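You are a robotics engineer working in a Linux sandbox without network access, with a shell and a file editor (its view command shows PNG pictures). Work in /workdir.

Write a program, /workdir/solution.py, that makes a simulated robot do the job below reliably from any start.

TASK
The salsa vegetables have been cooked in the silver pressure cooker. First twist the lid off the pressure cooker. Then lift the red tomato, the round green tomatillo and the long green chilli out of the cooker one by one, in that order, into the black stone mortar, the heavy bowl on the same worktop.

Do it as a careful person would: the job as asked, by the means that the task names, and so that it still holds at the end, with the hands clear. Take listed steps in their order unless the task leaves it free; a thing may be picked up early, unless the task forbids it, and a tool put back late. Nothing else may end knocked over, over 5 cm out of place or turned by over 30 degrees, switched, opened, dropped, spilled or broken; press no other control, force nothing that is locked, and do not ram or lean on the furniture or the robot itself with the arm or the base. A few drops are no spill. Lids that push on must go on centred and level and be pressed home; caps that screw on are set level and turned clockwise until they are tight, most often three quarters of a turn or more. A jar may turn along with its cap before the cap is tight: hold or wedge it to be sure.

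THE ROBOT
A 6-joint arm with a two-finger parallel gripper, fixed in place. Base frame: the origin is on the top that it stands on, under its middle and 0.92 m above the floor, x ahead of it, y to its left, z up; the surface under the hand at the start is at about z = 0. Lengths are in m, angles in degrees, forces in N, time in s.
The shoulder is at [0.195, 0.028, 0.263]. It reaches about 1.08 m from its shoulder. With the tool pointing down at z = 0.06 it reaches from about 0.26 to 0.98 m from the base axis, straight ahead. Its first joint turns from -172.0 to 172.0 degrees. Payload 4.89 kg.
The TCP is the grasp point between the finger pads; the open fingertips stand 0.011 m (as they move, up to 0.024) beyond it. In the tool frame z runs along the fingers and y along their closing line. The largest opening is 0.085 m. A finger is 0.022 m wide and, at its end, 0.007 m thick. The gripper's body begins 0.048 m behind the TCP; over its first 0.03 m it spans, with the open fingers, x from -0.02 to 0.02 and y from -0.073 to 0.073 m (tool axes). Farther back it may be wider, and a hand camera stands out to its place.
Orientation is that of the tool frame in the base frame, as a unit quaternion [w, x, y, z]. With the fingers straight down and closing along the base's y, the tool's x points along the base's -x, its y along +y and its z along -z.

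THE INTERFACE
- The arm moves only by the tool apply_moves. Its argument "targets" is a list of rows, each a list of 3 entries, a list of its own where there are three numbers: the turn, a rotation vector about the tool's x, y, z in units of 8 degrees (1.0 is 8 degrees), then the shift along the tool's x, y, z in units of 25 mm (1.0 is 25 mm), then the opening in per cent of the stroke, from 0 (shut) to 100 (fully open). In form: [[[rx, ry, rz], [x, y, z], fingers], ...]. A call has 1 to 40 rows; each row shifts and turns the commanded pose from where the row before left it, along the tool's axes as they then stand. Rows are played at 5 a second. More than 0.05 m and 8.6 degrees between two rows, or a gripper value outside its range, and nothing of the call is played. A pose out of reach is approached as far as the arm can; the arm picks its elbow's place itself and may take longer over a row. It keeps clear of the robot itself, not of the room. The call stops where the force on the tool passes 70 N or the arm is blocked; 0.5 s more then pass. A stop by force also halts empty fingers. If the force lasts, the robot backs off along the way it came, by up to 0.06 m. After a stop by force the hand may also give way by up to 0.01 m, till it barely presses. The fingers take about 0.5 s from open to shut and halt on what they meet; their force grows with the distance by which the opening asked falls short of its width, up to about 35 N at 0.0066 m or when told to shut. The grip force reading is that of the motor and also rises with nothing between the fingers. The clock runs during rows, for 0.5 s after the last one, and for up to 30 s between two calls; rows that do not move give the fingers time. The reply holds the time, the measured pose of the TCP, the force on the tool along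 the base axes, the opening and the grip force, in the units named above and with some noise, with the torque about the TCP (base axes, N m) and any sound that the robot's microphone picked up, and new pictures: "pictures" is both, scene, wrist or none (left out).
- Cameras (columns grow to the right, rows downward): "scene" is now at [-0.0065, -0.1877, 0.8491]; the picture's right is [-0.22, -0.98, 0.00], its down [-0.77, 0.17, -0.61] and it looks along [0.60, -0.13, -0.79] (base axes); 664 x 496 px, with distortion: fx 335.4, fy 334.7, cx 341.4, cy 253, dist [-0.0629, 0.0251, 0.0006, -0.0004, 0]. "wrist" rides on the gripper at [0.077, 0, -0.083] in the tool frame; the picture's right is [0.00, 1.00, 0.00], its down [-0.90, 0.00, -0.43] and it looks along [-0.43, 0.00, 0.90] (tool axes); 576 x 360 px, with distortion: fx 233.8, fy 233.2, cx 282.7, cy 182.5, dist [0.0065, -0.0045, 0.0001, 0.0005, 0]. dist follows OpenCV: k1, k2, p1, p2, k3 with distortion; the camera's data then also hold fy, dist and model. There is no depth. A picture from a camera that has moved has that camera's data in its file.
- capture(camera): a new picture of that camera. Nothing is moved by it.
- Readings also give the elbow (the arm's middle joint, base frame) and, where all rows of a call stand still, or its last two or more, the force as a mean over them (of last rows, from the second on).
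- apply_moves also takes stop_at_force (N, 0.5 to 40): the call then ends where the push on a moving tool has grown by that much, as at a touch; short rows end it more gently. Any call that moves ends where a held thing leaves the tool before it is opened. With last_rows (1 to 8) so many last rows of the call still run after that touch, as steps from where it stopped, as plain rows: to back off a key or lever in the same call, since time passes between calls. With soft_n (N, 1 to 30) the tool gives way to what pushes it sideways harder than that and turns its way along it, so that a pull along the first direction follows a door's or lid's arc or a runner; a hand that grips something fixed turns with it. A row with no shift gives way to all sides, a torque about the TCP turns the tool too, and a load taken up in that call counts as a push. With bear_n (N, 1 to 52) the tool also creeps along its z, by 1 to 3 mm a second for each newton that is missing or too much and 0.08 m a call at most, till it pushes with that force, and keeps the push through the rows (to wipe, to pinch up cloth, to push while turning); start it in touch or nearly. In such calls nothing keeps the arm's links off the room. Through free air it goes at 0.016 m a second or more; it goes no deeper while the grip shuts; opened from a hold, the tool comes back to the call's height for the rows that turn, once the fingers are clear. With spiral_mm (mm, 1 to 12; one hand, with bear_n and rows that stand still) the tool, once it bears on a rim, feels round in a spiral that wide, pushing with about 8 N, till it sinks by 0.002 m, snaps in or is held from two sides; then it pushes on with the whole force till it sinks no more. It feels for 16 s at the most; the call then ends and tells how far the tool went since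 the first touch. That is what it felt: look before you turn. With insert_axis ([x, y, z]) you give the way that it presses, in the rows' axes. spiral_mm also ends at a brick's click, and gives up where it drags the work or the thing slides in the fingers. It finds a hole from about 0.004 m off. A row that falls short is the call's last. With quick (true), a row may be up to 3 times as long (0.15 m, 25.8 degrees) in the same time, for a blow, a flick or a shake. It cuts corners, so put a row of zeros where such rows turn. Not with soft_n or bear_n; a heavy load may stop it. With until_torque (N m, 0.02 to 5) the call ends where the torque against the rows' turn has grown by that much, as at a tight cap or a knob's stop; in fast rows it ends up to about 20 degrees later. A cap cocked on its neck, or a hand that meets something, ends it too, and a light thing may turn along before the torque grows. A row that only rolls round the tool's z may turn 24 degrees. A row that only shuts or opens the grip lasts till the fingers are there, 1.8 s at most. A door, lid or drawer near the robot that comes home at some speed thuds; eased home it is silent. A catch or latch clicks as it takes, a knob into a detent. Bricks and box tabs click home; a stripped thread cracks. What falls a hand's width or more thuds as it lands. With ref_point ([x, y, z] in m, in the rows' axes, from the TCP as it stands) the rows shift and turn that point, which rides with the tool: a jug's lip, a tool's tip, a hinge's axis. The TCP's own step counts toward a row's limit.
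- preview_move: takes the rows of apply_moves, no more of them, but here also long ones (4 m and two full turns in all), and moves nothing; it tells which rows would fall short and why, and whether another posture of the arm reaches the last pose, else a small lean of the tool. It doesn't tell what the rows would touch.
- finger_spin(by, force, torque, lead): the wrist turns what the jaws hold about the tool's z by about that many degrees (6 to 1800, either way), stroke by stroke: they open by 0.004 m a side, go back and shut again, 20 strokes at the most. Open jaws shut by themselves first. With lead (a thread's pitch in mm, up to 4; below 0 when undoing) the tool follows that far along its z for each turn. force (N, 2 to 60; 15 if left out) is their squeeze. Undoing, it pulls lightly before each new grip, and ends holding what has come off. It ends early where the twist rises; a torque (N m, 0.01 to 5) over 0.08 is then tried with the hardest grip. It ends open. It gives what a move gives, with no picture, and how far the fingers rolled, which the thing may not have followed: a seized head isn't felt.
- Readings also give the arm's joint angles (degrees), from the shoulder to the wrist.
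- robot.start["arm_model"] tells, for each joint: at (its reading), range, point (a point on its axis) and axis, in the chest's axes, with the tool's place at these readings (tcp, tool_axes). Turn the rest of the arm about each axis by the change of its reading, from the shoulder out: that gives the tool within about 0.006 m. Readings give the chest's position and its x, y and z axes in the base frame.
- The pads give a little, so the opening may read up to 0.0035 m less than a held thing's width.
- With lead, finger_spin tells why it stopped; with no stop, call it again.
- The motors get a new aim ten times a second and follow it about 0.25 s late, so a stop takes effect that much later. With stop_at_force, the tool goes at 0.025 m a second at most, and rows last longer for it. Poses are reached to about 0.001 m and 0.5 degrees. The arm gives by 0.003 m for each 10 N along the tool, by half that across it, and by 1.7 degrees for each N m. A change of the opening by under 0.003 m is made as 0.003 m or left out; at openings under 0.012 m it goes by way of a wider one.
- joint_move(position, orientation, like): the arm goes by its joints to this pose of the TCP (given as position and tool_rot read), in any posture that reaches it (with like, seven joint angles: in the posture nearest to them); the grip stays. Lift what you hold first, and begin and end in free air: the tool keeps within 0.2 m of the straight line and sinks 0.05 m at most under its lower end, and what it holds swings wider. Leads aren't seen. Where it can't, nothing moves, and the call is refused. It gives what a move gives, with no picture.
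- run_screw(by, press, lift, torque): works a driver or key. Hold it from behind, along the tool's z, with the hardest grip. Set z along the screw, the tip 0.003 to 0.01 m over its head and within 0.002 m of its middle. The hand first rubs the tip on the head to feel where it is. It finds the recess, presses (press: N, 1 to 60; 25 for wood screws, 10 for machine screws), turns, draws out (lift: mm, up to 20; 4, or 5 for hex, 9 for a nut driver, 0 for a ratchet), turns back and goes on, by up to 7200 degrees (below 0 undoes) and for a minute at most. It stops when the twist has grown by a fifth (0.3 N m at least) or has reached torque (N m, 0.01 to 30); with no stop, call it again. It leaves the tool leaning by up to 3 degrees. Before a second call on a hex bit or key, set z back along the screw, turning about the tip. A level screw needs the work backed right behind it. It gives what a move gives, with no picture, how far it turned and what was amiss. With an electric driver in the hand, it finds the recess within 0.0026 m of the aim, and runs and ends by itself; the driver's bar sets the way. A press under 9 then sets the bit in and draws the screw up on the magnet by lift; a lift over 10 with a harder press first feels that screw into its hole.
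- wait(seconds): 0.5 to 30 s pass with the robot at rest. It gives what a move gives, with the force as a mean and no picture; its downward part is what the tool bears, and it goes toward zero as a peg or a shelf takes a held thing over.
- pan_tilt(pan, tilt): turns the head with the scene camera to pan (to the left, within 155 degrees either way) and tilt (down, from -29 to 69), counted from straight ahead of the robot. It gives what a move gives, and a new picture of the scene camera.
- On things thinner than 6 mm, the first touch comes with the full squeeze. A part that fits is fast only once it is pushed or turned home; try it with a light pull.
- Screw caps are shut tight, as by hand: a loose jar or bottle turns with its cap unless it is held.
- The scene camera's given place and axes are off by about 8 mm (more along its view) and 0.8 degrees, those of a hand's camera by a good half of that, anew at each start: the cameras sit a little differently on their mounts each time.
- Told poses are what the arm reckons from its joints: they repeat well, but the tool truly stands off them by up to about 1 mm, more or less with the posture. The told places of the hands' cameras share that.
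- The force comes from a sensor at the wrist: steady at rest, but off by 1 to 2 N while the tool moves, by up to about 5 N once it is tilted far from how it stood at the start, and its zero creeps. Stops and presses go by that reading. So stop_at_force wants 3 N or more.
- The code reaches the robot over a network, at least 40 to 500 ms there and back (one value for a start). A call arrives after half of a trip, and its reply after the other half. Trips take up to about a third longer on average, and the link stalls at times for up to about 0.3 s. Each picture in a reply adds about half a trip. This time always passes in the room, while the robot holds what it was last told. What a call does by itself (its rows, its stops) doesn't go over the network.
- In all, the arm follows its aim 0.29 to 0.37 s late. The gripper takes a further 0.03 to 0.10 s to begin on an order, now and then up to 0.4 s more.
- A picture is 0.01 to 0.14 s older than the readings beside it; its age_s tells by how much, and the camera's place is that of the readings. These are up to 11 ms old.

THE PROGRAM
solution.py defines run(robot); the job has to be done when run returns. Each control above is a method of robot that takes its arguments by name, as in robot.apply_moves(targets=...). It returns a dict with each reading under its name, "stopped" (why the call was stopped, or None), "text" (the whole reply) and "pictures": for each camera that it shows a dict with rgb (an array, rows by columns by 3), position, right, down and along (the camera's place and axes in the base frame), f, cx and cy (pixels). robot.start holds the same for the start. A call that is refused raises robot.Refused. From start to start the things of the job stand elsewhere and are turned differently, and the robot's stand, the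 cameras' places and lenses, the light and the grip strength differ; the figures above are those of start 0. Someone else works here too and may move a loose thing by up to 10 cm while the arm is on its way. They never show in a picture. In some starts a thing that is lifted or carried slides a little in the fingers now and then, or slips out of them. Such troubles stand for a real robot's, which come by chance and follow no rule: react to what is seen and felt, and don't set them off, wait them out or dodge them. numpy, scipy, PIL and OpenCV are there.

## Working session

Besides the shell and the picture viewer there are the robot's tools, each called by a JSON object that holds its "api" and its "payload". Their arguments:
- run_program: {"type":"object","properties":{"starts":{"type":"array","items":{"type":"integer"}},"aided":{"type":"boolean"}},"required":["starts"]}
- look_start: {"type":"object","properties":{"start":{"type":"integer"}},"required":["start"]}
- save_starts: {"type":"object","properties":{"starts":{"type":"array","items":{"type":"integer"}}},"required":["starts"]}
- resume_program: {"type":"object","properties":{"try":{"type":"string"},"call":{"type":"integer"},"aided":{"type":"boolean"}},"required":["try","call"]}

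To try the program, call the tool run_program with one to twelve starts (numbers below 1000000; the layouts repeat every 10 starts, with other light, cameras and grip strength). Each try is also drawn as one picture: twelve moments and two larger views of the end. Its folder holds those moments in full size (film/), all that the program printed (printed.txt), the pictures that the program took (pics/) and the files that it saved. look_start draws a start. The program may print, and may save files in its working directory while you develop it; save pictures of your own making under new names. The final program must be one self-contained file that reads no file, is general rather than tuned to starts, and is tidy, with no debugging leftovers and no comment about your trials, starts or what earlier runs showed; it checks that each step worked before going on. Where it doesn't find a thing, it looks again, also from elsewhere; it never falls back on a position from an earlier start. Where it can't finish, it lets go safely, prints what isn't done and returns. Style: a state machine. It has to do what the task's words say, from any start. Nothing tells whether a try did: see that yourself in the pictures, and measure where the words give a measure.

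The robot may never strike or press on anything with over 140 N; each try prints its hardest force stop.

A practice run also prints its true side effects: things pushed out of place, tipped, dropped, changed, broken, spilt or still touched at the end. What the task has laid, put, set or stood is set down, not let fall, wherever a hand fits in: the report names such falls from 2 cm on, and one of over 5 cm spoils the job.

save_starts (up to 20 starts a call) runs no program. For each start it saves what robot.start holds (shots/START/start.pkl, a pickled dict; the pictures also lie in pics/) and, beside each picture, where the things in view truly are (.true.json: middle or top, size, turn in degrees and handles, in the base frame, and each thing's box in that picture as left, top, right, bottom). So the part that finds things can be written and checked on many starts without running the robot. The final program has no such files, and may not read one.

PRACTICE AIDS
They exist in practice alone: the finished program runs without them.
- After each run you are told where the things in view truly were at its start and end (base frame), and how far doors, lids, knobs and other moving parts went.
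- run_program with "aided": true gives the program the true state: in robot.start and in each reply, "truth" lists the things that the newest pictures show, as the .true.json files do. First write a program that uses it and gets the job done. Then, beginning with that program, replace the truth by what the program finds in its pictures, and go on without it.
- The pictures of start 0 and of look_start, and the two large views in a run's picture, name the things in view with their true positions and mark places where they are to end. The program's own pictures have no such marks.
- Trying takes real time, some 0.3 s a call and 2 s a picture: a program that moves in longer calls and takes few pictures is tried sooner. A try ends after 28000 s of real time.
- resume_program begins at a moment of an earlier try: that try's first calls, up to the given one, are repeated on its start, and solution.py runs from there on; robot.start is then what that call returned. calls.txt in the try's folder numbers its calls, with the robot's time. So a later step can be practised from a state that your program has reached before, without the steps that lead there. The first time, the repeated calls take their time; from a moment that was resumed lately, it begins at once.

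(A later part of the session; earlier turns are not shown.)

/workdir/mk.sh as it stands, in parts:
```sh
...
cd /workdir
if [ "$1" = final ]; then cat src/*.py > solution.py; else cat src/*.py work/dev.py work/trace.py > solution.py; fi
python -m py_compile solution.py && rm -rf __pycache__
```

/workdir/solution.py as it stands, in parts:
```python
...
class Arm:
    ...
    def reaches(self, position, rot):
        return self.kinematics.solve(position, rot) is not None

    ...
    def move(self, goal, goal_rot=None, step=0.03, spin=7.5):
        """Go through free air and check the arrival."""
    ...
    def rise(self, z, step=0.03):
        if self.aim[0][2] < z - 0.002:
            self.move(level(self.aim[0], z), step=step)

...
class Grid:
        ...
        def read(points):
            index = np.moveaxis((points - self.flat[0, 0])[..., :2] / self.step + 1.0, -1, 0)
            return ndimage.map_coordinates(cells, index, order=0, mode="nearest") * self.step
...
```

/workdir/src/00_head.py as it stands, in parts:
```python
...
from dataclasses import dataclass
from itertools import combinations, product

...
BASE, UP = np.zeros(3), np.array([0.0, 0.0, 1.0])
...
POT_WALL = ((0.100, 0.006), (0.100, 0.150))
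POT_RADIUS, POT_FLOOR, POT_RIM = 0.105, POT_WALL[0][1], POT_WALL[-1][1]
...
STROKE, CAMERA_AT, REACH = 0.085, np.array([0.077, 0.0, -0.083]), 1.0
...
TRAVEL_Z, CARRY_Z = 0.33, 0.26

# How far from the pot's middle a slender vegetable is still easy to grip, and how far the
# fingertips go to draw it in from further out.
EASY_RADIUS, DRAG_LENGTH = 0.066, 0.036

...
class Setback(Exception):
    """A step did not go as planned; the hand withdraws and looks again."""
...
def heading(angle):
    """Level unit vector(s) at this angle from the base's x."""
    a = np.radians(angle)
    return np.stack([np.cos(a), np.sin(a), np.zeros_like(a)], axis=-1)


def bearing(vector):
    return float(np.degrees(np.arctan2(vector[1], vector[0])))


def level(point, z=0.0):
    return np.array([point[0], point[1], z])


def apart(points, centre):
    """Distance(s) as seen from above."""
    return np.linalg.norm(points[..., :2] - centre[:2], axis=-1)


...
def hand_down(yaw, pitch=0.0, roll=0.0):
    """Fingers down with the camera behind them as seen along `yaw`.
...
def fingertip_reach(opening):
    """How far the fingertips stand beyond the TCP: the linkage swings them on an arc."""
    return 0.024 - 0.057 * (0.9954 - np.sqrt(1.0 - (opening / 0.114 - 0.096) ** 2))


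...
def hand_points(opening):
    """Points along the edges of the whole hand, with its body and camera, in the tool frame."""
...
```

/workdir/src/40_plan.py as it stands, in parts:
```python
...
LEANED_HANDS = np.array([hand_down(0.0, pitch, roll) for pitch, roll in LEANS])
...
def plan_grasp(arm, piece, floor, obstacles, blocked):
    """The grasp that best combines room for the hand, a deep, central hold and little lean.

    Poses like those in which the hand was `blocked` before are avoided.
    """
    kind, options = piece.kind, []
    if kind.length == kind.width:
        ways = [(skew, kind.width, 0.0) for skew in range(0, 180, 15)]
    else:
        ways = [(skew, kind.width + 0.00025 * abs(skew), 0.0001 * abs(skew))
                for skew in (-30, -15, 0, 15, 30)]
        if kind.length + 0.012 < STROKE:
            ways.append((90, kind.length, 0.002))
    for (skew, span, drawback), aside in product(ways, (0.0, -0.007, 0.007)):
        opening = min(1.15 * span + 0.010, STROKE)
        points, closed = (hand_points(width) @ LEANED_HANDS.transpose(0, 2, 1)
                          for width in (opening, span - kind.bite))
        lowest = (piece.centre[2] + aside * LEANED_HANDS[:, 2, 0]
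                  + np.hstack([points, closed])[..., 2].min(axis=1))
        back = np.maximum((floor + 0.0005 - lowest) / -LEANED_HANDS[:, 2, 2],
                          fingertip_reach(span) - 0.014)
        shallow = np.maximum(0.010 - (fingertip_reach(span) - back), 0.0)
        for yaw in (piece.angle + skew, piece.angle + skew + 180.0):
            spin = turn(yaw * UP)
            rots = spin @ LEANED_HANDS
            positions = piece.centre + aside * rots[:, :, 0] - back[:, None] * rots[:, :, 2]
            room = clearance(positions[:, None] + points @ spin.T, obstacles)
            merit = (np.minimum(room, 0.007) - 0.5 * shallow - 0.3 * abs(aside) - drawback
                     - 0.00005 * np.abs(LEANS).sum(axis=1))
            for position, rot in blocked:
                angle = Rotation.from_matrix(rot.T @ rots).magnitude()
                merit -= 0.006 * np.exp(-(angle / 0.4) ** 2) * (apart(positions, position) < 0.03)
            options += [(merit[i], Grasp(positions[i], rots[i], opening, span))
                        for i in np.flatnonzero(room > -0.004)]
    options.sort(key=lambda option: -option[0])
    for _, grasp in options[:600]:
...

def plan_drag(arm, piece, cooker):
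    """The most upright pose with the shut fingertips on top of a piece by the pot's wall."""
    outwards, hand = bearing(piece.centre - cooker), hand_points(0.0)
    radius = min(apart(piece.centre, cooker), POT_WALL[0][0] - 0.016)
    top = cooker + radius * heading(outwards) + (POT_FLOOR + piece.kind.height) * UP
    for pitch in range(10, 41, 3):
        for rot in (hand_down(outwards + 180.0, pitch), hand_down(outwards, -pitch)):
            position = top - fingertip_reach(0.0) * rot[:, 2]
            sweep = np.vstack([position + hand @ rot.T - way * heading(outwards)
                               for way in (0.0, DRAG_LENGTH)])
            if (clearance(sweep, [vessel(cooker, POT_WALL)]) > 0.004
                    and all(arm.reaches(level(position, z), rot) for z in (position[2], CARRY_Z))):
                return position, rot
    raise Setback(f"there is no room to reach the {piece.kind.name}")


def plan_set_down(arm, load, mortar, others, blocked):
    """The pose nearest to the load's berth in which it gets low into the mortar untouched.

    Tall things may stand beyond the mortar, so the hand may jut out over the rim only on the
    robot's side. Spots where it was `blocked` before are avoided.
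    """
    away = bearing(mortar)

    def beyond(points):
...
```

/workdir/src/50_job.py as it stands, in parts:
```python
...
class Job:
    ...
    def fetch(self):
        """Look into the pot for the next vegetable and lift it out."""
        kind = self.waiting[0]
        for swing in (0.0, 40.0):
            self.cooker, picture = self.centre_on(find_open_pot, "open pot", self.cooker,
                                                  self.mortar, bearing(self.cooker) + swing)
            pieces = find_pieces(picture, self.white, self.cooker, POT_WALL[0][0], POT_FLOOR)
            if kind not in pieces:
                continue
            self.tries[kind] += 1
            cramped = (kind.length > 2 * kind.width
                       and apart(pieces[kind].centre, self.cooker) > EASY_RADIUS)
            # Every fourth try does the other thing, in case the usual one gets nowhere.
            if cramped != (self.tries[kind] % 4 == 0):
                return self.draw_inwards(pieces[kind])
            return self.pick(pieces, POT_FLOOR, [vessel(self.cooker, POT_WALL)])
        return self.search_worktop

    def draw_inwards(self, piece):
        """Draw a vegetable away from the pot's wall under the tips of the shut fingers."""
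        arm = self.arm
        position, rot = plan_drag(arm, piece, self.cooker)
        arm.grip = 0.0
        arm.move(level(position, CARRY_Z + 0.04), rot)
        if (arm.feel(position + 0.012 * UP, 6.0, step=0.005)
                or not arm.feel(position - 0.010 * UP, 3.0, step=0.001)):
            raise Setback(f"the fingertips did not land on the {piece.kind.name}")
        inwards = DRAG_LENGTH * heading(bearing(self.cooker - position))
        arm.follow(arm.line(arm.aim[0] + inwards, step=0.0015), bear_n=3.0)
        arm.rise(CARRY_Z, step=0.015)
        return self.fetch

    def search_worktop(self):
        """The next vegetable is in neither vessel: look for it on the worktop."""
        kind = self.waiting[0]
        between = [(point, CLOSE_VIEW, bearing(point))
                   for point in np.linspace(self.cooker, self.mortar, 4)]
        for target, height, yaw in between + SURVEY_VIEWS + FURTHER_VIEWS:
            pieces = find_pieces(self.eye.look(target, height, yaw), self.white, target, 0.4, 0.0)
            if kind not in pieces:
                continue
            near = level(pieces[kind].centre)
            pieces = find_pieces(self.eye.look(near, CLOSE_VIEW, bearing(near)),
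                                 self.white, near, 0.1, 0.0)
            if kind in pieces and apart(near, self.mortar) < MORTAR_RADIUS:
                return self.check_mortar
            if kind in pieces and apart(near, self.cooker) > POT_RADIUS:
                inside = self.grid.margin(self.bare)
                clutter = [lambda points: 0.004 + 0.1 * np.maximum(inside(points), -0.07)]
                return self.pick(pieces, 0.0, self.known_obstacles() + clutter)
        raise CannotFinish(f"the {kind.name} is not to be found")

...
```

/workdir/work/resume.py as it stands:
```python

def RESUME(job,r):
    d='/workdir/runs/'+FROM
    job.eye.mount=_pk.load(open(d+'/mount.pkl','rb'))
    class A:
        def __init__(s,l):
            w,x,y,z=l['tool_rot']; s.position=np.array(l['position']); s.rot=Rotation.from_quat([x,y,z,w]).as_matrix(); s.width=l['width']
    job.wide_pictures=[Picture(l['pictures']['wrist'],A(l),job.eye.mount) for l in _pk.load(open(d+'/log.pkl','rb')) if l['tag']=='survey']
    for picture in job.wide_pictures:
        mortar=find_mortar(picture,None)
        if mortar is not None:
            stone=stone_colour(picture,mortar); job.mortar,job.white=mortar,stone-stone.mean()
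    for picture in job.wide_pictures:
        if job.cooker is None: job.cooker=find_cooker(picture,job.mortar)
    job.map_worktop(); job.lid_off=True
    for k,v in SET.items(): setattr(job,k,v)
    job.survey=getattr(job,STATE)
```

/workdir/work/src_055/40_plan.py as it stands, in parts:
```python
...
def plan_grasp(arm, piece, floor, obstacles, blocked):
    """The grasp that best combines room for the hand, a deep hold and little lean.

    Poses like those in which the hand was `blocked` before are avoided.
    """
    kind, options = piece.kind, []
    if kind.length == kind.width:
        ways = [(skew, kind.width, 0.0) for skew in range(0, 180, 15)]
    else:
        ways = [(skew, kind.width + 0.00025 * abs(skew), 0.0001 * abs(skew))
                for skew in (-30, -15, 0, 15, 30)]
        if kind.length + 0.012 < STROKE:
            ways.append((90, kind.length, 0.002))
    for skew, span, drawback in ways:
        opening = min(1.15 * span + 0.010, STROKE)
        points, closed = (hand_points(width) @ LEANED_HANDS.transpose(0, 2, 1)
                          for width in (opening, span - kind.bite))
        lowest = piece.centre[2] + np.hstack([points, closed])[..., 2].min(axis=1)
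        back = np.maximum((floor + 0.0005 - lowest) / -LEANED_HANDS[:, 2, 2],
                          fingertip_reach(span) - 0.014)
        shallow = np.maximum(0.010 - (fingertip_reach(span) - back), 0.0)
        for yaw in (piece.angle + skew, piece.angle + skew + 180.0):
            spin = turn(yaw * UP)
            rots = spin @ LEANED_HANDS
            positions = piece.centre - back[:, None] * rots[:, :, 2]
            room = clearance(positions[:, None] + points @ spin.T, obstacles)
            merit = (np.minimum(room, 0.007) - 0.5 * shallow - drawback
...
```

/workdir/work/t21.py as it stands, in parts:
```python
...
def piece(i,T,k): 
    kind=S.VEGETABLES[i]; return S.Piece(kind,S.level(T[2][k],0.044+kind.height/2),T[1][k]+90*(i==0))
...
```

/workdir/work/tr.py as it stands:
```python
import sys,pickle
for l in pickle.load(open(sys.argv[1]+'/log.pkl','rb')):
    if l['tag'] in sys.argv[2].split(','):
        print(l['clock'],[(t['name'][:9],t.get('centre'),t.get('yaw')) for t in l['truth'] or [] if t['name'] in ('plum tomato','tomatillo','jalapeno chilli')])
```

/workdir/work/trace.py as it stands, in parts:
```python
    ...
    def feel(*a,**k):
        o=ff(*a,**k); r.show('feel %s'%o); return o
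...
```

```bash
cd /workdir; python - <<'E'
p='src/40_plan.py'; s=open(p).read()
a=s.index('def plan_drag'); b=s.index('def plan_set_down(')
s=s[:a]+'''def plan_rake(arm, piece, cooker, opening):
    """A pose astride a piece, leaning inwards so that the outer finger gets near the pot's wall."""
    outwards = bearing(piece.centre - cooker)
    for side in (1.0, -1.0):
        rot = hand_down(outwards + 90.0 * side, 10.0, 28.0 * side)
        fingertip = rot @ [0.0, -side * (opening / 2 + 0.007), fingertip_reach(opening)]
        position = level(cooker + (POT_WALL[0][0] - 0.010) * heading(outwards) - fingertip,
                         POT_FLOOR + 0.002 - (hand_points(opening) @ rot[2]).min())
        if all(arm.reaches(level(position, z), rot) for z in (position[2], CARRY_Z)):
            return position, rot
    raise Setback(f"the {piece.kind.name} is out of reach")


'''+s[b:]
open(p,'w').write(s)
p='src/50_job.py'; s=open(p).read()
a=s.index('    def draw_inwards'); b=s.index('    def search_worktop')
s=s[:a]+'''    def rake_inwards(self, piece):
        """Run one finger down the pot's wall behind a vegetable, and draw it to the middle."""
        arm, opening = self.arm, piece.kind.width + 0.007
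        position, rot = plan_rake(arm, piece, self.cooker, opening)
        outwards = heading(bearing(piece.centre - self.cooker))
        arm.grip = 100.0 * opening / STROKE
        arm.move(level(position, CARRY_Z + 0.04), rot)
        if arm.feel(position + 0.020 * UP, 5.0, step=0.005):
            raise Setback(f"the hand met something on its way to the {piece.kind.name}")
        if arm.feel(arm.aim[0] + 0.012 * outwards, 3.0, step=0.001):
            arm.move(arm.aim[0] - 0.001 * outwards)
        arm.feel(level(arm.aim[0], position[2]), 3.0, step=0.001)
        arm.feel(arm.aim[0] - RAKE_LENGTH * outwards, 5.0, step=0.002)
        arm.rise(arm.aim[0][2] + 0.05, step=0.008)
        return self.fetch

'''+s[b:]
s=s.replace("self.draw_inwards(","self.rake_inwards(")
s=s.replace('''            cramped = (kind.length > 2 * kind.width
                       and apart(pieces[kind].centre, self.cooker) > EASY_RADIUS)
''','''            cramped = apart(pieces[kind].centre, self.cooker) > EASY_RADIUS
''')
open(p,'w').write(s)
p='src/00_head.py'; s=open(p).read()
s=s.replace('''# How far from the pot's middle a slender vegetable is still easy to grip, and how far the
# fingertips go to draw it in from further out.
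EASY_RADIUS, DRAG_LENGTH = 0.066, 0.036''','''# How far from the pot's middle a vegetable is still easy to grip, and how far the hand goes
# to rake it in from further out.
EASY_RADIUS, RAKE_LENGTH = 0.063, 0.036''')
open(p,'w').write(s)
p='src/40_plan.py'; s=open(p).read()
s=s.replace("for (skew, span, drawback), aside in product(ways, (0.0, -0.007, 0.007)):","for skew, span, drawback in ways:")
s=s.replace('''        lowest = (piece.centre[2] + aside * LEANED_HANDS[:, 2, 0]
                  + np.hstack([points, closed])[..., 2].min(axis=1))
''','''        lowest = piece.centre[2] + np.hstack([points, closed])[..., 2].min(axis=1)
''').replace(" + aside * rots[:, :, 0]","").replace(" - 0.3 * abs(aside)","").replace("a deep, central hold","a deep hold")
open(p,'w').write(s)
p='src/00_head.py'; s=open(p).read(); open(p,'w').write(s.replace("import combinations, product","import combinations"))
p='work/trace.py'; s=open(p).read(); open(p,'w').write(s.replace("plan_drag","plan_rake"))
E
diff src/40_plan.py work/src_055/40_plan.py; ./mk.sh; (cat work/resume.py; echo "FROM='055_start8'; STATE='fetch'; SET={}") >> solution.py
```

```text
17c17
<     """A vegetable in the fingers: its middle in the tool frame, and how it is turned."""
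---
>     """A vegetable in the fingers: how far beyond the TCP its middle is, and how it is turned."""
19c19
<     middle: np.ndarray
---
>     depth: float
26c26
<         return self.middle + np.outer([-0.5, 0.0, 0.5], axis)
---
>         return self.depth * UP + np.outer([-0.5, 0.0, 0.5], axis)
34c34
<         return floor + self.kind.height / 2 + self.middle[2]
---
>         return floor + self.kind.height / 2 + self.depth
76,88d75
< 
< 
< def plan_rake(arm, piece, cooker, opening):
<     """A pose astride a piece, leaning inwards so that the outer finger gets near the pot's wall."""
<     outwards = bearing(piece.centre - cooker)
<     for side in (1.0, -1.0):
<         rot = hand_down(outwards + 90.0 * side, 10.0, 28.0 * side)
<         fingertip = rot @ [0.0, -side * (opening / 2 + 0.007), fingertip_reach(opening)]
<         position = level(cooker + (POT_WALL[0][0] - 0.010) * heading(outwards) - fingertip,
<                          POT_FLOOR + 0.002 - (hand_points(opening) @ rot[2]).min())
<         if all(arm.reaches(level(position, z), rot) for z in (position[2], CARRY_Z)):
<             return position, rot
<     raise Setback(f"the {piece.kind.name} is out of reach")
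```

{"api": "resume_program", "payload": {"try": "055_start8", "call": 96, "aided": true}}

```text
start 8: the program ran to its end; ended at 588 s after 131 calls; force stops 0; side effects: plum tomato was dropped, not set down; jalapeno chilli was dropped, not set down; picture: runs/064_start8/film.png
truly, at the start (base frame, m): pressure cooker middle [0.569, -0.527, 0.075], turned 45.0 degrees; lava stone mortar middle [0.806, 0.127, 0.05], turned 45.0 degrees; stone pestle middle [0.665, 0.17, 0.052], turned 45.0 degrees
truly, at the end (base frame, m): pressure cooker middle [0.568, -0.527, 0.075], turned 44.0 degrees; plum tomato middle [0.828, 0.134, 0.067], turned 105.0 degrees; lava stone mortar middle [0.806, 0.127, 0.05], turned 45.0 degrees; tomatillo middle [0.774, 0.149, 0.065], turned 50.0 degrees; jalapeno chilli middle [0.777, 0.104, 0.057], turned 156.0 degrees; tortilla press lid middle [0.921, -0.026, 0.143], turned to 112.0 degrees (shut 0.0, open 112.0); stone pestle middle [0.665, 0.17, 0.052], turned 45.0 degrees; serrano chilli middle [0.977, 0.155, 0.008], turned 61.0 degrees; serrano chilli middle [1.0, 0.131, 0.008], turned 53.0 degrees; tongs middle [0.777, -0.091, 0.015], turned 135.0 degrees; clay casserole middle [0.725, 0.357, 0.022], turned 135.0 degrees
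truly, parts that move: tortilla press lid turns from 0 (shut) to 112 (open) degrees: 112 at the start, 112 to 112 on the way, 112 at the end
Setback in 'fetch': the load slipped out of the fingers.
Done: the lid is off and the tomato, tomatillo and chilli are in the mortar.
```

```bash
cd /workdir; grep -v "#" runs/064_start8/trace.txt | cut -c1-220 | head -80; grep "bear_n\|blocked" runs/064_start8/trace.txt; python work/tr.py runs/064_start8 fetch
```

```text
> fetch 225.0
    plan_rake ('tomato', [0.4649, -0.5198, 0.029], 129, 0.072, [0.481, -0.5052, 0.0431], [[-12.0, 27.0, 0.0], -45.0])
   feel False 247.9 [0.4819, -0.5055, 0.0628] [0.4, -1.2, 0.4] 0.0554 0.1
   feel True 250.7 [0.4767, -0.5104, 0.0628] [0.7, -0.3, -0.6] 0.0554 0.0
   feel False 256.9 [0.4781, -0.5097, 0.0421] [0.3, -1.7, 0.7] 0.0558 0.7
   feel False 261.5 [0.5045, -0.4852, 0.0407] [0.1, -1.4, 0.0] 0.0558 0.0
> fetch 264.0
    plan_grasp ('tomato', [0.4978, -0.495, 0.029], 133, [0.4978, -0.495, 0.0304], [[0.0, -0.0, 0.0], -137.0], 0.085, 0.0092)
   feel False 286.7 [0.4981, -0.4949, 0.0421] [0.4, -0.4, 0.2] 0.085 0.0
   feel False 289.0 [0.498, -0.4951, 0.0305] [0.6, -0.4, 0.7] 0.085 0.0
   grip None 293.7 [0.4982, -0.4951, 0.0307] [0.0, -0.6, 1.4] 0.0667 3.5
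> deliver 308.0
    plan_set_down ([0.02, 0.005, 0.072], 9, [])
   feel False 319.4 [0.8276, 0.1333, 0.1227] [-0.1, -0.2, 0.0] 0.0667 1.9
   feel True 326.3 [0.8274, 0.1335, 0.0679] [-0.5, -0.3, -0.5] 0.0663 2.3
> check_mortar 330.5
> fetch 334.8
    plan_grasp ('tomatillo', [0.5653, -0.4788, 0.026], 97, [0.5629, -0.4804, 0.036], [[9.0, -13.0, 0.0], -38.0], 0.0629, 0.0086)
   feel False 358.5 [0.5625, -0.4807, 0.0477] [-0.1, -0.6, 0.7] 0.0632 0.1
   feel False 360.7 [0.5625, -0.4812, 0.0366] [0.1, 0.3, 1.0] 0.0632 0.0
   grip None 366.1 [0.5626, -0.4811, 0.0363] [-0.3, -0.1, 1.0] 0.0429 5.0
> deliver 377.3
    plan_set_down ([-0.03, 0.02, 0.078], -41, ['tomato'])
   feel False 389.8 [0.7782, 0.1485, 0.1281] [0.0, -0.4, -0.2] 0.0429 4.4
   feel True 396.3 [0.7786, 0.1491, 0.076] [0.2, 0.1, 0.5] 0.0425 4.6
> check_mortar 400.5
> fetch 405.9
    plan_rake ('chilli', [0.5694, -0.5314, 0.0185], -139, 0.0786, [0.558, -0.5156, 0.0407], [[-27.0, -11.0, 0.0], 43.0])
   feel False 430.6 [0.5577, -0.5142, 0.0623] [-0.7, 0.0, 1.3] 0.0316 0.1
   feel True 432.3 [0.5591, -0.5158, 0.0618] [-0.6, 0.4, 0.8] 0.0312 0.0
   feel True 438.8 [0.5594, -0.5149, 0.0442] [-0.5, -0.4, 1.0] 0.0312 0.0
   feel True 443.2 [0.5396, -0.4921, 0.0459] [-0.3, -0.6, 3.8] 0.0316 1.3
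> fetch 445.8
    plan_grasp ('chilli', [0.5592, -0.5168, 0.0185], 47, [0.5514, -0.5121, 0.0386], [[-13.0, -21.0, 0.0], -134.0], 0.0376, 0.0073)
   feel False 472.3 [0.5514, -0.5113, 0.0505] [0.1, 0.1, 1.7] 0.0378 0.1
   feel False 474.4 [0.5514, -0.5118, 0.0384] [-0.2, -0.3, 1.5] 0.0378 0.1
   grip None 482.3 [0.5514, -0.5117, 0.0387] [-0.8, -0.2, 1.7] 0.0215 8.0
> withdraw 499.6
> check_mortar 499.6
> fetch 507.8
> search_worktop 517.8
    plan_grasp ('chilli', [0.5538, 0.0288, 0.0125], 154, [0.5538, 0.0288, 0.0246], [[0.0, -0.0, 0.0], -26.0], 0.0376, 0.0112)
   feel False 544.6 [0.5543, 0.0299, 0.0348] [-0.1, -0.1, 0.5] 0.0371 0.0
   feel False 546.8 [0.5545, 0.0289, 0.0252] [0.0, -0.2, 0.6] 0.0371 0.0
   grip None 548.4 [0.5545, 0.0289, 0.0252] [0.5, -0.6, 0.9] 0.0238 5.4
> deliver 556.9
    plan_set_down ([-0.025, -0.025, 0.092], -31, ['tomato', 'tomatillo'])
   feel False 571.1 [0.7817, 0.1038, 0.1235] [-0.1, -0.2, 0.1] 0.0238 5.0
   feel True 577.6 [0.7825, 0.1037, 0.0711] [0.3, -0.3, 0.4] 0.0238 4.2
> check_mortar 581.8
233.7 [('plum toma', [0.466, -0.518, 0.03], -42.0), ('tomatillo', [0.566, -0.478, 0.027], 39.0), ('jalapeno ', [0.571, -0.529, 0.019], 30.0)]
269.0 [('plum toma', [0.498, -0.494, 0.029], -41.0), ('tomatillo', [0.566, -0.478, 0.027], 39.0), ('jalapeno ', [0.571, -0.529, 0.019], 30.0)]
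342.9 [('tomatillo', [0.566, -0.478, 0.027], 39.0), ('jalapeno ', [0.571, -0.529, 0.019], 30.0)]
413.9 [('tomatillo', [0.773, 0.145, 0.065], 44.0), ('jalapeno ', [0.571, -0.529, 0.019], 30.0)]
454.4 [('tomatillo', [0.773, 0.145, 0.065], 44.0), ('jalapeno ', [0.561, -0.515, 0.019], 37.0)]
514.6 [('tomatillo', [0.773, 0.145, 0.065], 44.0), ('jalapeno ', [0.549, 0.03, 0.013], 165.0)]
517.8 [('tomatillo', [0.773, 0.145, 0.065], 44.0), ('jalapeno ', [0.549, 0.03, 0.013], 165.0)]
```

```bash
cd /workdir; grep -A28 "plan_grasp ('chilli', \[0.5592" runs/064_start8/trace.txt | cut -c1-180; grep -A16 "plan_rake ('chilli'" runs/064_start8/trace.txt | cut -c1-180;  grep -A14 "plan_grasp ('tomato'" runs/064_start8/trace.txt | cut -c1-180
```

```text
    plan_grasp ('chilli', [0.5592, -0.5168, 0.0185], 47, [0.5514, -0.5121, 0.0386], [[-13.0, -21.0, 0.0], -134.0], 0.0376, 0.0073)
     #79 apply rows 19 g 37.6  460.3 [0.5516, -0.5123, 0.3001] [-0.4, -0.1, 1.3] 0.0378 0.1  
     #80 apply rows 3 g 37.6  461.8 [0.5519, -0.5125, 0.2604] [0.0, -0.1, 1.4] 0.0378 0.0  
     #81 apply rows 40 g 37.6 {'stop_at_force': 6.0} 470.8 [0.5523, -0.5107, 0.0627] [-0.1, -0.7, 1.3] 0.0378 0.1  
     #82 apply rows 2 g 37.6 {'stop_at_force': 6.0} 472.3 [0.5514, -0.5113, 0.0505] [0.1, 0.1, 1.7] 0.0378 0.1  
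   feel False 472.3 [0.5514, -0.5113, 0.0505] [0.1, 0.1, 1.7] 0.0378 0.1
     #83 apply rows 6 g 37.6 {'stop_at_force': 4.0} 474.4 [0.5514, -0.5118, 0.0384] [-0.2, -0.3, 1.5] 0.0378 0.1  
   feel False 474.4 [0.5514, -0.5118, 0.0384] [-0.2, -0.3, 1.5] 0.0378 0.1
     #84 apply rows 2 g 20.7  476.0 [0.5514, -0.5118, 0.0385] [-0.7, -0.5, 1.7] 0.0218 2.3  
     #85 apply rows 2 g 27.7  477.5 [0.5514, -0.5117, 0.0385] [-0.7, -0.2, 1.7] 0.0281 0.1  
     #86 apply rows 2 g 19.7  479.1 [0.5514, -0.5118, 0.0386] [-0.7, -0.2, 1.8] 0.0218 4.6  
     #87 apply rows 2 g 26.7  480.8 [0.5514, -0.5117, 0.0385] [-0.8, -0.5, 1.3] 0.0265 0.0  
     #88 apply rows 2 g 18.7  482.3 [0.5514, -0.5117, 0.0387] [-0.8, -0.2, 1.7] 0.0215 8.0  
   grip None 482.3 [0.5514, -0.5117, 0.0387] [-0.8, -0.2, 1.7] 0.0215 8.0
     #89 apply rows 5 g 18.7  484.2 [0.5511, -0.5115, 0.0684] [-0.3, -0.2, 1.0] 0.0215 8.0  
     #90 apply rows 10 g 18.7  487.2 [0.5517, -0.5111, 0.2598] [-0.1, 0.2, 0.6] 0.0215 7.4  
     #91 apply rows 24 g 18.7  493.0 [0.5821, -0.1923, 0.2598] [0.2, -0.4, 0.0] 0.0215 7.3  
     #92 apply rows 10 g 18.7  495.6 [0.6083, 0.0124, 0.2591] [0.2, -0.2, 0.2] 0.0183 0.0 stopped in row 9: the held thing left the too 
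     #93 wait  {'seconds': 0.5} 496.9 [0.6084, 0.0125, 0.259] [-0.1, -0.7, 0.4] 0.0183 0.1  
     #94 apply rows 2 g 15.5  498.3 [0.6084, 0.0125, 0.259] [0.3, -0.7, 0.3] 0.0156 0.0  
     #95 apply rows 2 g 12.3  499.6 [0.6084, 0.0125, 0.259] [0.0, -0.8, 0.4] 0.0125 0.1  
> withdraw 499.6
> check_mortar 499.6
     #96 apply rows 4 g 12.3  501.5 [0.6083, 0.0125, 0.3301] [0.0, 0.1, -0.3] 0.0125 0.0  
     #97 apply rows 10 g 85.0  504.5 [0.8419, 0.1352, 0.3576] [-0.5, 0.0, -0.1] 0.085 0.1  
     #99 apply rows 8 g 85.0  507.8 [0.8445, 0.1732, 0.3527] [0.0, -0.7, 0.4] 0.085 0.0  
> fetch 507.8
     #101 apply rows 26 g 85.0  514.6 [0.5595, -0.5103, 0.3527] [0.4, 0.3, 0.3] 0.085 0.1  
     #103 apply rows 8 g 85.0  517.8 [0.575, -0.4722, 0.3532] [0.4, -0.3, 0.2] 0.085 0.1  
    plan_rake ('chilli', [0.5694, -0.5314, 0.0185], -139, 0.0786, [0.558, -0.5156, 0.0407], [[-27.0, -11.0, 0.0], 43.0])
     #67 apply rows 18 g 31.0  419.1 [0.5581, -0.5155, 0.3002] [-0.7, -0.3, 1.0] 0.0316 0.1  
     #68 apply rows 40 g 31.0 {'stop_at_force': 5.0} 428.1 [0.5577, -0.5146, 0.1016] [-0.3, -0.2, 1.6] 0.0316 0.0  
     #69 apply rows 8 g 31.0 {'stop_at_force': 5.0} 430.6 [0.5577, -0.5142, 0.0623] [-0.7, 0.0, 1.3] 0.0316 0.1  
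   feel False 430.6 [0.5577, -0.5142, 0.0623] [-0.7, 0.0, 1.3] 0.0316 0.1
     #70 apply rows 12 g 31.0 {'stop_at_force': 3.0} 432.3 [0.5591, -0.5158, 0.0618] [-0.6, 0.4, 0.8] 0.0312 0.0 stopped in row 4: the force on the tool chang 
   feel True 432.3 [0.5591, -0.5158, 0.0618] [-0.6, 0.4, 0.8] 0.0312 0.0
     #71 apply rows 2 g 31.0  433.6 [0.5582, -0.5158, 0.0615] [-0.4, -0.5, 0.7] 0.0316 0.1  
     #72 apply rows 22 g 31.0 {'stop_at_force': 3.0} 438.8 [0.5594, -0.5149, 0.0442] [-0.5, -0.4, 1.0] 0.0312 0.0 stopped in row 21: the force on the tool chan 
   feel True 438.8 [0.5594, -0.5149, 0.0442] [-0.5, -0.4, 1.0] 0.0312 0.0
     #73 apply rows 18 g 31.0 {'stop_at_force': 5.0} 443.2 [0.5396, -0.4921, 0.0459] [-0.3, -0.6, 3.8] 0.0316 1.3 stopped in row 18: the force on the tool chan 
   feel True 443.2 [0.5396, -0.4921, 0.0459] [-0.3, -0.6, 3.8] 0.0316 1.3
     #74 apply rows 8 g 31.0  445.8 [0.54, -0.4919, 0.0941] [-0.2, -0.2, 0.7] 0.0316 0.0  
> fetch 445.8
     #75 apply rows 9 g 31.0  448.5 [0.5421, -0.4925, 0.3275] [-0.3, 0.1, 0.6] 0.0316 0.1  
     #76 apply rows 2 g 31.0  449.9 [0.5396, -0.4926, 0.3304] [-0.5, -0.4, 0.5] 0.0316 0.1  
     #77 apply rows 18 g 85.0  454.4 [0.5613, -0.5122, 0.3529] [-0.2, -0.1, -0.1] 0.085 0.0  
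    plan_grasp ('tomato', [0.4978, -0.495, 0.029], 133, [0.4978, -0.495, 0.0304], [[0.0, -0.0, 0.0], -137.0], 0.085, 0.0092)
     #15 apply rows 16 g 85.0  274.4 [0.4968, -0.4949, 0.3004] [0.4, -0.7, 0.6] 0.085 0.0  
     #16 apply rows 3 g 85.0  275.9 [0.4966, -0.4946, 0.2596] [0.1, -0.9, 0.3] 0.085 0.1  
     #17 apply rows 40 g 85.0 {'stop_at_force': 6.0} 284.9 [0.4968, -0.4949, 0.0644] [0.0, -0.9, 0.5] 0.085 0.0  
     #18 apply rows 4 g 85.0 {'stop_at_force': 6.0} 286.7 [0.4981, -0.4949, 0.0421] [0.4, -0.4, 0.2] 0.085 0.0  
   feel False 286.7 [0.4981, -0.4949, 0.0421] [0.4, -0.4, 0.2] 0.085 0.0
     #19 apply rows 7 g 85.0 {'stop_at_force': 4.0} 289.0 [0.498, -0.4951, 0.0305] [0.6, -0.4, 0.7] 0.085 0.0  
   feel False 289.0 [0.498, -0.4951, 0.0305] [0.6, -0.4, 0.7] 0.085 0.0
     #20 apply rows 2 g 67.8  290.6 [0.4984, -0.4942, 0.0302] [-0.2, -0.6, 0.3] 0.0683 0.9  
     #21 apply rows 2 g 73.4  292.1 [0.4982, -0.495, 0.0303] [-0.2, -0.5, 0.5] 0.0733 0.1  
     #22 apply rows 2 g 65.4  293.7 [0.4982, -0.4951, 0.0307] [0.0, -0.6, 1.4] 0.0667 3.5  
   grip None 293.7 [0.4982, -0.4951, 0.0307] [0.0, -0.6, 1.4] 0.0667 3.5
     #23 apply rows 5 g 65.4  295.6 [0.498, -0.4948, 0.0605] [0.0, -0.8, -1.0] 0.0667 2.4  
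     #24 apply rows 10 g 65.4  298.7 [0.4983, -0.4939, 0.2604] [0.1, -0.4, -0.7] 0.0667 2.1  
     #25 apply rows 15 g 65.4  302.6 [0.371, -0.4324, 0.2606] [0.2, -0.4, -0.4] 0.0667 2.3  
```

```bash
cd /workdir; cat mk.sh; wc -l src/*.py; cat src/00_head.py src/10_arm.py
```

```text
#!/bin/sh
cd /workdir
if [ "$1" = final ]; then cat src/*.py > solution.py; else cat src/*.py work/dev.py work/trace.py > solution.py; fi
python -m py_compile solution.py && rm -rf __pycache__
  224 src/00_head.py
  151 src/10_arm.py
  138 src/20_eye.py
  252 src/30_find.py
  181 src/40_plan.py
  451 src/50_job.py
 1397 total
"""Twist the lid off the pressure cooker and move the three vegetables into the mortar.

The hand camera is calibrated on the worktop's grain and then measures everything. The lid
sits tighter on the pot than the pot on the worktop, so the fingers first work the lid's
handle against the pot's handle, then bear on the lid's middle and turn it the rest of the way.
Lengths are in metres, angles in degrees and forces in newtons, all in the robot's base frame,
whose z = 0 is the worktop.
"""
from collections import Counter
from dataclasses import dataclass
from itertools import combinations

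import cv2
import numpy as np
from scipy import ndimage
from scipy.optimize import least_squares, minimize
from scipy.spatial.transform import Rotation

BASE, UP = np.zeros(3), np.array([0.0, 0.0, 1.0])

# The cooker. A wall is a list of (radius, height) up a vessel's inside, from floor to rim.
POT_WALL = ((0.100, 0.006), (0.100, 0.150))
POT_RADIUS, POT_FLOOR, POT_RIM = 0.105, POT_WALL[0][1], POT_WALL[-1][1]
LID_RADIUS, LID_EDGE = 0.111, 0.160
KNOB_MIDDLE, KNOB_TOP, KNOB_WIDTH = 0.192, 0.206, 0.028
HANDLE_WIDTH, HANDLE_THICKNESS, HANDLE_END = 0.028, 0.018, 0.25
LID_HANDLE_Z, POT_HANDLE_Z = 0.168, 0.128
LID_WEIGHT, RESTING_KNOB = 6.0, KNOB_TOP - POT_RIM

# Opening it: where the handles are pinched and how far the hand then leans, the TCP's height
# with spread fingers on the dome, the hand's yaw from the lid's handle that keeps the fingers
# off the valve, and the angle between the handles at which the bayonet lets go.
PINCH_RADIUS, PINCH_ROLLS = 0.14, range(22, 53, 2)
ON_DOME_Z, CLEAR_OF_VALVE = 0.188, 30.0
RELEASE_GAP = 36.0

# The mortar.
MORTAR_WALL = ((0.050, 0.044), (0.068, 0.064), (0.078, 0.100))
MORTAR_RADIUS, MORTAR_FLOOR, MORTAR_RIM = 0.100, MORTAR_WALL[0][1], MORTAR_WALL[-1][1]

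# The hand: its widest opening, its camera's place in it and how far from the base it gets.
STROKE, CAMERA_AT, REACH = 0.085, np.array([0.077, 0.0, -0.083]), 1.0

# The full squeeze of the strongest jaws, and the squeeze below which the jaws hold nothing.
STRONG_GRIP, SLACK_GRIP = 44.0, 1.3

# Heights of the camera for close and wide views, and of the TCP when empty and when loaded.
CLOSE_VIEW, WIDE_VIEW = 0.45, 0.57
TRAVEL_Z, CARRY_Z = 0.33, 0.26

# How far from the pot's middle a vegetable is still easy to grip, and how far the hand goes
# to rake it in from further out.
EASY_RADIUS, RAKE_LENGTH = 0.063, 0.036


@dataclass(frozen=True)
class Kind:
    """A vegetable's size, the range of its hue (0 is pure green, 120 pure red) and its grip.

    `bite` is how far under its width the strongest jaws may be sent without harming it, and
    `firm` is the squeeze that is enough to lift it. With each at its `berth`, beyond and to the
    left of the mortar's middle, all three fit side by side.
    """
    name: str
    length: float
    width: float
    height: float
    hues: tuple
    bite: float
    firm: float
    berth: tuple


VEGETABLES = (Kind("tomato", 0.072, 0.048, 0.046, (92, 130), 0.0042, 2.6, (0.024, 0.0)),
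              Kind("tomatillo", 0.046, 0.046, 0.040, (24, 56), 0.0044, 5.0, (-0.022, 0.031)),
              Kind("chilli", 0.078, 0.024, 0.025, (-25, 24), 0.0033, 5.0, (-0.032, -0.020)))


class Setback(Exception):
    """A step did not go as planned; the hand withdraws and looks again."""


class CannotFinish(Exception):
    """There is no safe way to go on."""


# ---------------------------------------------------------------- geometry

def wrap(angle):
    return (angle + 180.0) % 360.0 - 180.0


def heading(angle):
    """Level unit vector(s) at this angle from the base's x."""
    a = np.radians(angle)
    return np.stack([np.cos(a), np.sin(a), np.zeros_like(a)], axis=-1)


def bearing(vector):
    return float(np.degrees(np.arctan2(vector[1], vector[0])))


def level(point, z=0.0):
    return np.array([point[0], point[1], z])


def apart(points, centre):
    """Distance(s) as seen from above."""
    return np.linalg.norm(points[..., :2] - centre[:2], axis=-1)


def turn(rotvec):
    return Rotation.from_rotvec(rotvec, degrees=True).as_matrix()


def hand_down(yaw, pitch=0.0, roll=0.0):
    """Fingers down with the camera behind them as seen along `yaw`.

    `pitch` leans the wrist forwards along `yaw` and `roll` leans it to the left.
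    """
    upright = turn(yaw * UP) @ np.diag([-1.0, 1.0, -1.0])
    return upright @ turn([0.0, pitch, 0.0]) @ turn([roll, 0.0, 0.0])


def lean_and_yaw(rot):
    """Split an orientation into a lean (rotation vector) and the yaw of an upright hand."""
    axis = np.cross(-UP, rot[:, 2])
    angle = np.degrees(np.arctan2(np.linalg.norm(axis), -rot[2, 2]))
    lean = axis / max(np.linalg.norm(axis), 1e-9) * angle
    return lean, bearing(-(turn(-lean) @ rot)[:, 0])


def corners(lower, upper):
    """The eight corners of a solid between two rectangles, each (x0, x1, y0, y1, z)."""
    return np.array([[x, y, z] for x0, x1, y0, y1, z in (lower, upper)
                     for x in (x0, x1) for y in (y0, y1)])


def box(x0, x1, half_y, z0, z1):
    return corners((x0, x1, -half_y, half_y, z0), (x0, x1, -half_y, half_y, z1))


def fingertip_reach(opening):
    """How far the fingertips stand beyond the TCP: the linkage swings them on an arc."""
    return 0.024 - 0.057 * (0.9954 - np.sqrt(1.0 - (opening / 0.114 - 0.096) ** 2))


def finger_parts(opening):
    """Both fingers with their linkage and the palm, as convex parts in the tool frame."""
    half, tip = opening / 2, fingertip_reach(opening)
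    elbow_z = np.interp(opening, [0.0, STROKE], [-0.062, -0.090])
    finger = [
        corners((-0.011, 0.011, half, half + 0.007, tip),
                (-0.011, 0.011, half, half + 0.008, tip - 0.007)),
        corners((-0.011, 0.011, half, half + 0.0135, tip - 0.007),
                (-0.011, 0.011, half, half + 0.0135, tip - 0.038)),
        corners((-0.015, 0.015, half, half + 0.015, tip - 0.038),
                (-0.015, 0.015, half, half + 0.032, tip - 0.045)),
        corners((-0.009, 0.009, half + 0.018, half + 0.032, tip - 0.045),
                (-0.009, 0.009, 0.055, 0.071, elbow_z)),
        corners((-0.018, 0.018, half, half + 0.014, tip - 0.042),
                (-0.020, 0.020, 0.006, 0.020, -0.085)),
    ]
    palm = corners((-0.012, 0.012, -0.020, 0.020, -0.048), (-0.020, 0.020, -0.044, 0.044, -0.090))
    return finger + [part * [1, -1, 1] for part in finger] + [palm]


def hand_points(opening):
    """Points along the edges of the whole hand, with its body and camera, in the tool frame."""
    parts = finger_parts(opening) + [box(0.0, 0.099, 0.014, -0.082, -0.120),
                                     box(-0.055, 0.0, 0.020, -0.087, -0.124),
                                     box(-0.030, 0.030, 0.035, -0.090, -0.220)]
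    edges = [(i, i | bit) for i in range(8) for bit in (1, 2, 4) if not i & bit]
    points = [np.linspace(part[i], part[j], 2 + int(np.linalg.norm(part[j] - part[i]) / 0.008))
              for part in parts for i, j in edges]
    return np.unique(np.vstack(points).round(4), axis=0)


# An obstacle is a function that gives the distance of points from it, below zero inside it.

def vessel(centre, wall):
    """A round vessel as met from within."""
    def gap(points):
        r, z = apart(points, centre), points[..., 2]
        sides = [((r0 - r) * (z1 - z0) + (z - z0) * (r1 - r0)) / np.hypot(r1 - r0, z1 - z0)
                 for (r0, z0), (r1, z1) in zip(wall, wall[1:])]
        return np.maximum(np.min(sides, axis=0), z - wall[-1][1])
    return gap


def drum(centre, radius, top):
    return lambda points: np.maximum(apart(points, centre) - radius, points[..., 2] - top)


def rod(middle, angle, length, radius):
    """A level bar with round ends."""
    def gap(points):
        offset, half = points - middle, max(length / 2 - radius, 0.0)
        along = np.clip(offset @ heading(angle), -half, half)
        return np.linalg.norm(offset - along[..., None] * heading(angle), axis=-1) - radius
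    return gap


def handle(root, angle):
    return rod(root + HANDLE_END / 2 * heading(angle), angle, HANDLE_END + 0.01, HANDLE_WIDTH / 2)


def clearance(points, obstacles):
    """The least distance of each set of points from any obstacle."""
    return np.min([gap(points).min(axis=-1) for gap in obstacles], axis=0)


@dataclass
class Piece:
    """A vegetable as it lies: its middle and the direction of its length."""
    kind: Kind
    centre: np.ndarray
    angle: float

    @property
    def obstacle(self):
        return rod(self.centre, self.angle, self.kind.length, self.kind.width / 2)


# ---------------------------------------------------------------- the arm

class Kinematics:
    """Joint angles for a pose, from the robot's own description of its arm."""

    def __init__(self, start):
        model = start["arm_model"]
        chest, axes = np.array(start["chest position"]), np.array(start["chest axes"]).T
        self.used = [i for i, axis in enumerate(model["axis"]) if np.linalg.norm(axis) > 0.5]
        self.home = np.array(model["at"])[self.used]
        self.range = np.array(model["range"])[self.used]
        self.points = np.array(model["point"])[self.used] @ axes.T + chest
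        self.axes = np.array(model["axis"])[self.used] @ axes.T
        self.tcp = axes @ model["tcp"] + chest
        self.tool = axes @ np.array(model["tool_axes"]).T

    def forward(self, joints):
        rot, shift, lines = np.eye(3), np.zeros(3), []
        steps = turn(self.axes * (joints - self.home)[:, None])
        for point, axis, step in zip(self.points, self.axes, steps):
            lines.append((rot @ point + shift, rot @ axis))
            rot, shift = rot @ step, shift + rot @ (point - step @ point)
        tcp = rot @ self.tcp + shift
        points, axes = np.array(lines).transpose(1, 0, 2)
        return tcp, rot @ self.tool, np.hstack([np.cross(axes, tcp - points), axes]).T

    def solve(self, position, rot):
        """Joint angles in the arm's starting posture, or None if a joint would near its end."""
        joints = self.home.copy()
        joints[0] += wrap(bearing(position - self.points[0]) - bearing(self.tcp - self.points[0]))
        joints[-1] += wrap(joints[0] - self.home[0]
                           - lean_and_yaw(rot)[1] + lean_and_yaw(self.tool)[1])
        for _ in range(40):
            tcp, tool, jacobian = self.forward(joints)
            error = np.r_[position - tcp, Rotation.from_matrix(rot @ tool.T).as_rotvec()]
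            if np.abs(error).max() < 3e-4:
                joints[-1] = wrap(joints[-1])
                margin = np.array([5, 5, 12, 5, 5, 3])
                inside = (joints > self.range[:, 0] + margin) & (joints < self.range[:, 1] - margin)
                return joints if inside.all() else None
            step = np.linalg.solve(jacobian.T @ jacobian + 1e-5 * np.eye(6), jacobian.T @ error)
            joints += np.degrees(step) / max(1.0, np.abs(step).max() / 0.3)
        return None


class Arm:
    """Absolute moves on top of the robot's relative rows."""

    def __init__(self, robot):
        self.robot = robot
        self.kinematics = Kinematics(robot.start)
        self.reading = robot.start
        self.aim = self.position, self.rot
        self.grip = 100.0

    @property
    def position(self):
        return np.array(self.reading["position"], float)

    @property
    def rot(self):
        w, x, y, z = self.reading["tool_rot"]
        return Rotation.from_quat([x, y, z, w]).as_matrix()

    @property
    def force(self):
        return np.array(self.reading["ft_force"], float)

    @property
    def width(self):
        return float(self.reading["width"])

    @property
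    def squeeze(self):
        return float(self.reading["grip_force"])

    def reaches(self, position, rot):
        return self.kinematics.solve(position, rot) is not None

    def follow(self, poses, pressing=False, **options):
        """Play poses as rows. Returns why the robot stopped early, or None.

        The rows count from the commanded pose, which is kept in `aim`. It is taken from the
        readings again wherever the two part, unless the hand is knowingly pressing on something.
        """
        for first in range(0, len(poses), 40):
            rows, (position, rot) = [], self.aim
            for goal, goal_rot in poses[first:first + 40]:
                spin = Rotation.from_matrix(rot.T @ goal_rot).as_rotvec(degrees=True)
                rows.append([(spin / 8.0).tolist(), (rot.T @ (goal - position) / 0.025).tolist(),
                             self.grip])
                position, rot = goal, goal_rot
            self.reading = self.robot.apply_moves(targets=rows, **options)
            stopped = self.reading["stopped"]
            askew = np.degrees(Rotation.from_matrix(rot.T @ self.rot).magnitude())
            astray = np.linalg.norm(position - self.position) > 0.002 or askew > 1.0
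            if stopped or (astray and not pressing):
                position, rot = self.position, self.rot
            self.aim = position, rot
            if stopped:
                return stopped
        return None

    def line(self, goal, goal_rot=None, step=0.03, spin=7.5):
        """Poses along a straight line, turning the way round that the last joint allows."""
        position, rot = self.aim
        goal = np.array(goal, float)
        goal_rot = rot if goal_rot is None else goal_rot
        (lean, yaw), (goal_lean, goal_yaw) = lean_and_yaw(rot), lean_and_yaw(goal_rot)
        swing = wrap(goal_yaw - yaw)
        joints = self.kinematics.solve(goal, goal_rot) if abs(swing) > 3.0 else None
        if joints is not None:
            change = joints - np.array(self.reading["joint angles"])[self.kinematics.used]
            swing += 360.0 * round((change[0] - change[-1] - swing) / 360.0)
        count = int(np.ceil(max(np.linalg.norm(goal - position) / step, 1.0,
                                (abs(swing) + np.linalg.norm(goal_lean - lean)) / spin)))
        return [(position + (goal - position) * k,
                 turn(lean + (goal_lean - lean) * k) @ hand_down(yaw + swing * k))
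                for k in np.arange(1, count + 1) / count]

    def move(self, goal, goal_rot=None, step=0.03, spin=7.5):
        """Go through free air and check the arrival."""
        goal_rot = self.aim[1] if goal_rot is None else goal_rot
        for _ in range(3):
            poses = self.line(goal, goal_rot, step, spin)
            stopped = self.follow(poses + poses[-1:])
            if stopped and "left the tool" not in stopped:
                raise Setback("the hand was stopped on its way")
            if not stopped and np.linalg.norm(self.aim[0] - goal) < 1e-6:
                return
        if np.linalg.norm(self.position - goal) > 0.005:
            raise Setback("the hand did not get where it was sent")

    def feel(self, goal, force, step=0.003):
        """Go slowly towards `goal`; True if something was touched on the way."""
        return self.follow(self.line(goal, step=step), stop_at_force=force) is not None

    def rise(self, z, step=0.03):
        if self.aim[0][2] < z - 0.002:
            self.move(level(self.aim[0], z), step=step)

    def set_fingers(self, opening, rows=2, pressing=False):
        self.grip = float(np.clip(100.0 * opening / STROKE, 0.0, 100.0))
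        self.follow([self.aim] * rows, pressing=pressing)

    def rest(self):
        """The force on the tool, as a mean while it stands still."""
        self.reading = self.robot.wait(seconds=0.5)
        return self.force
```

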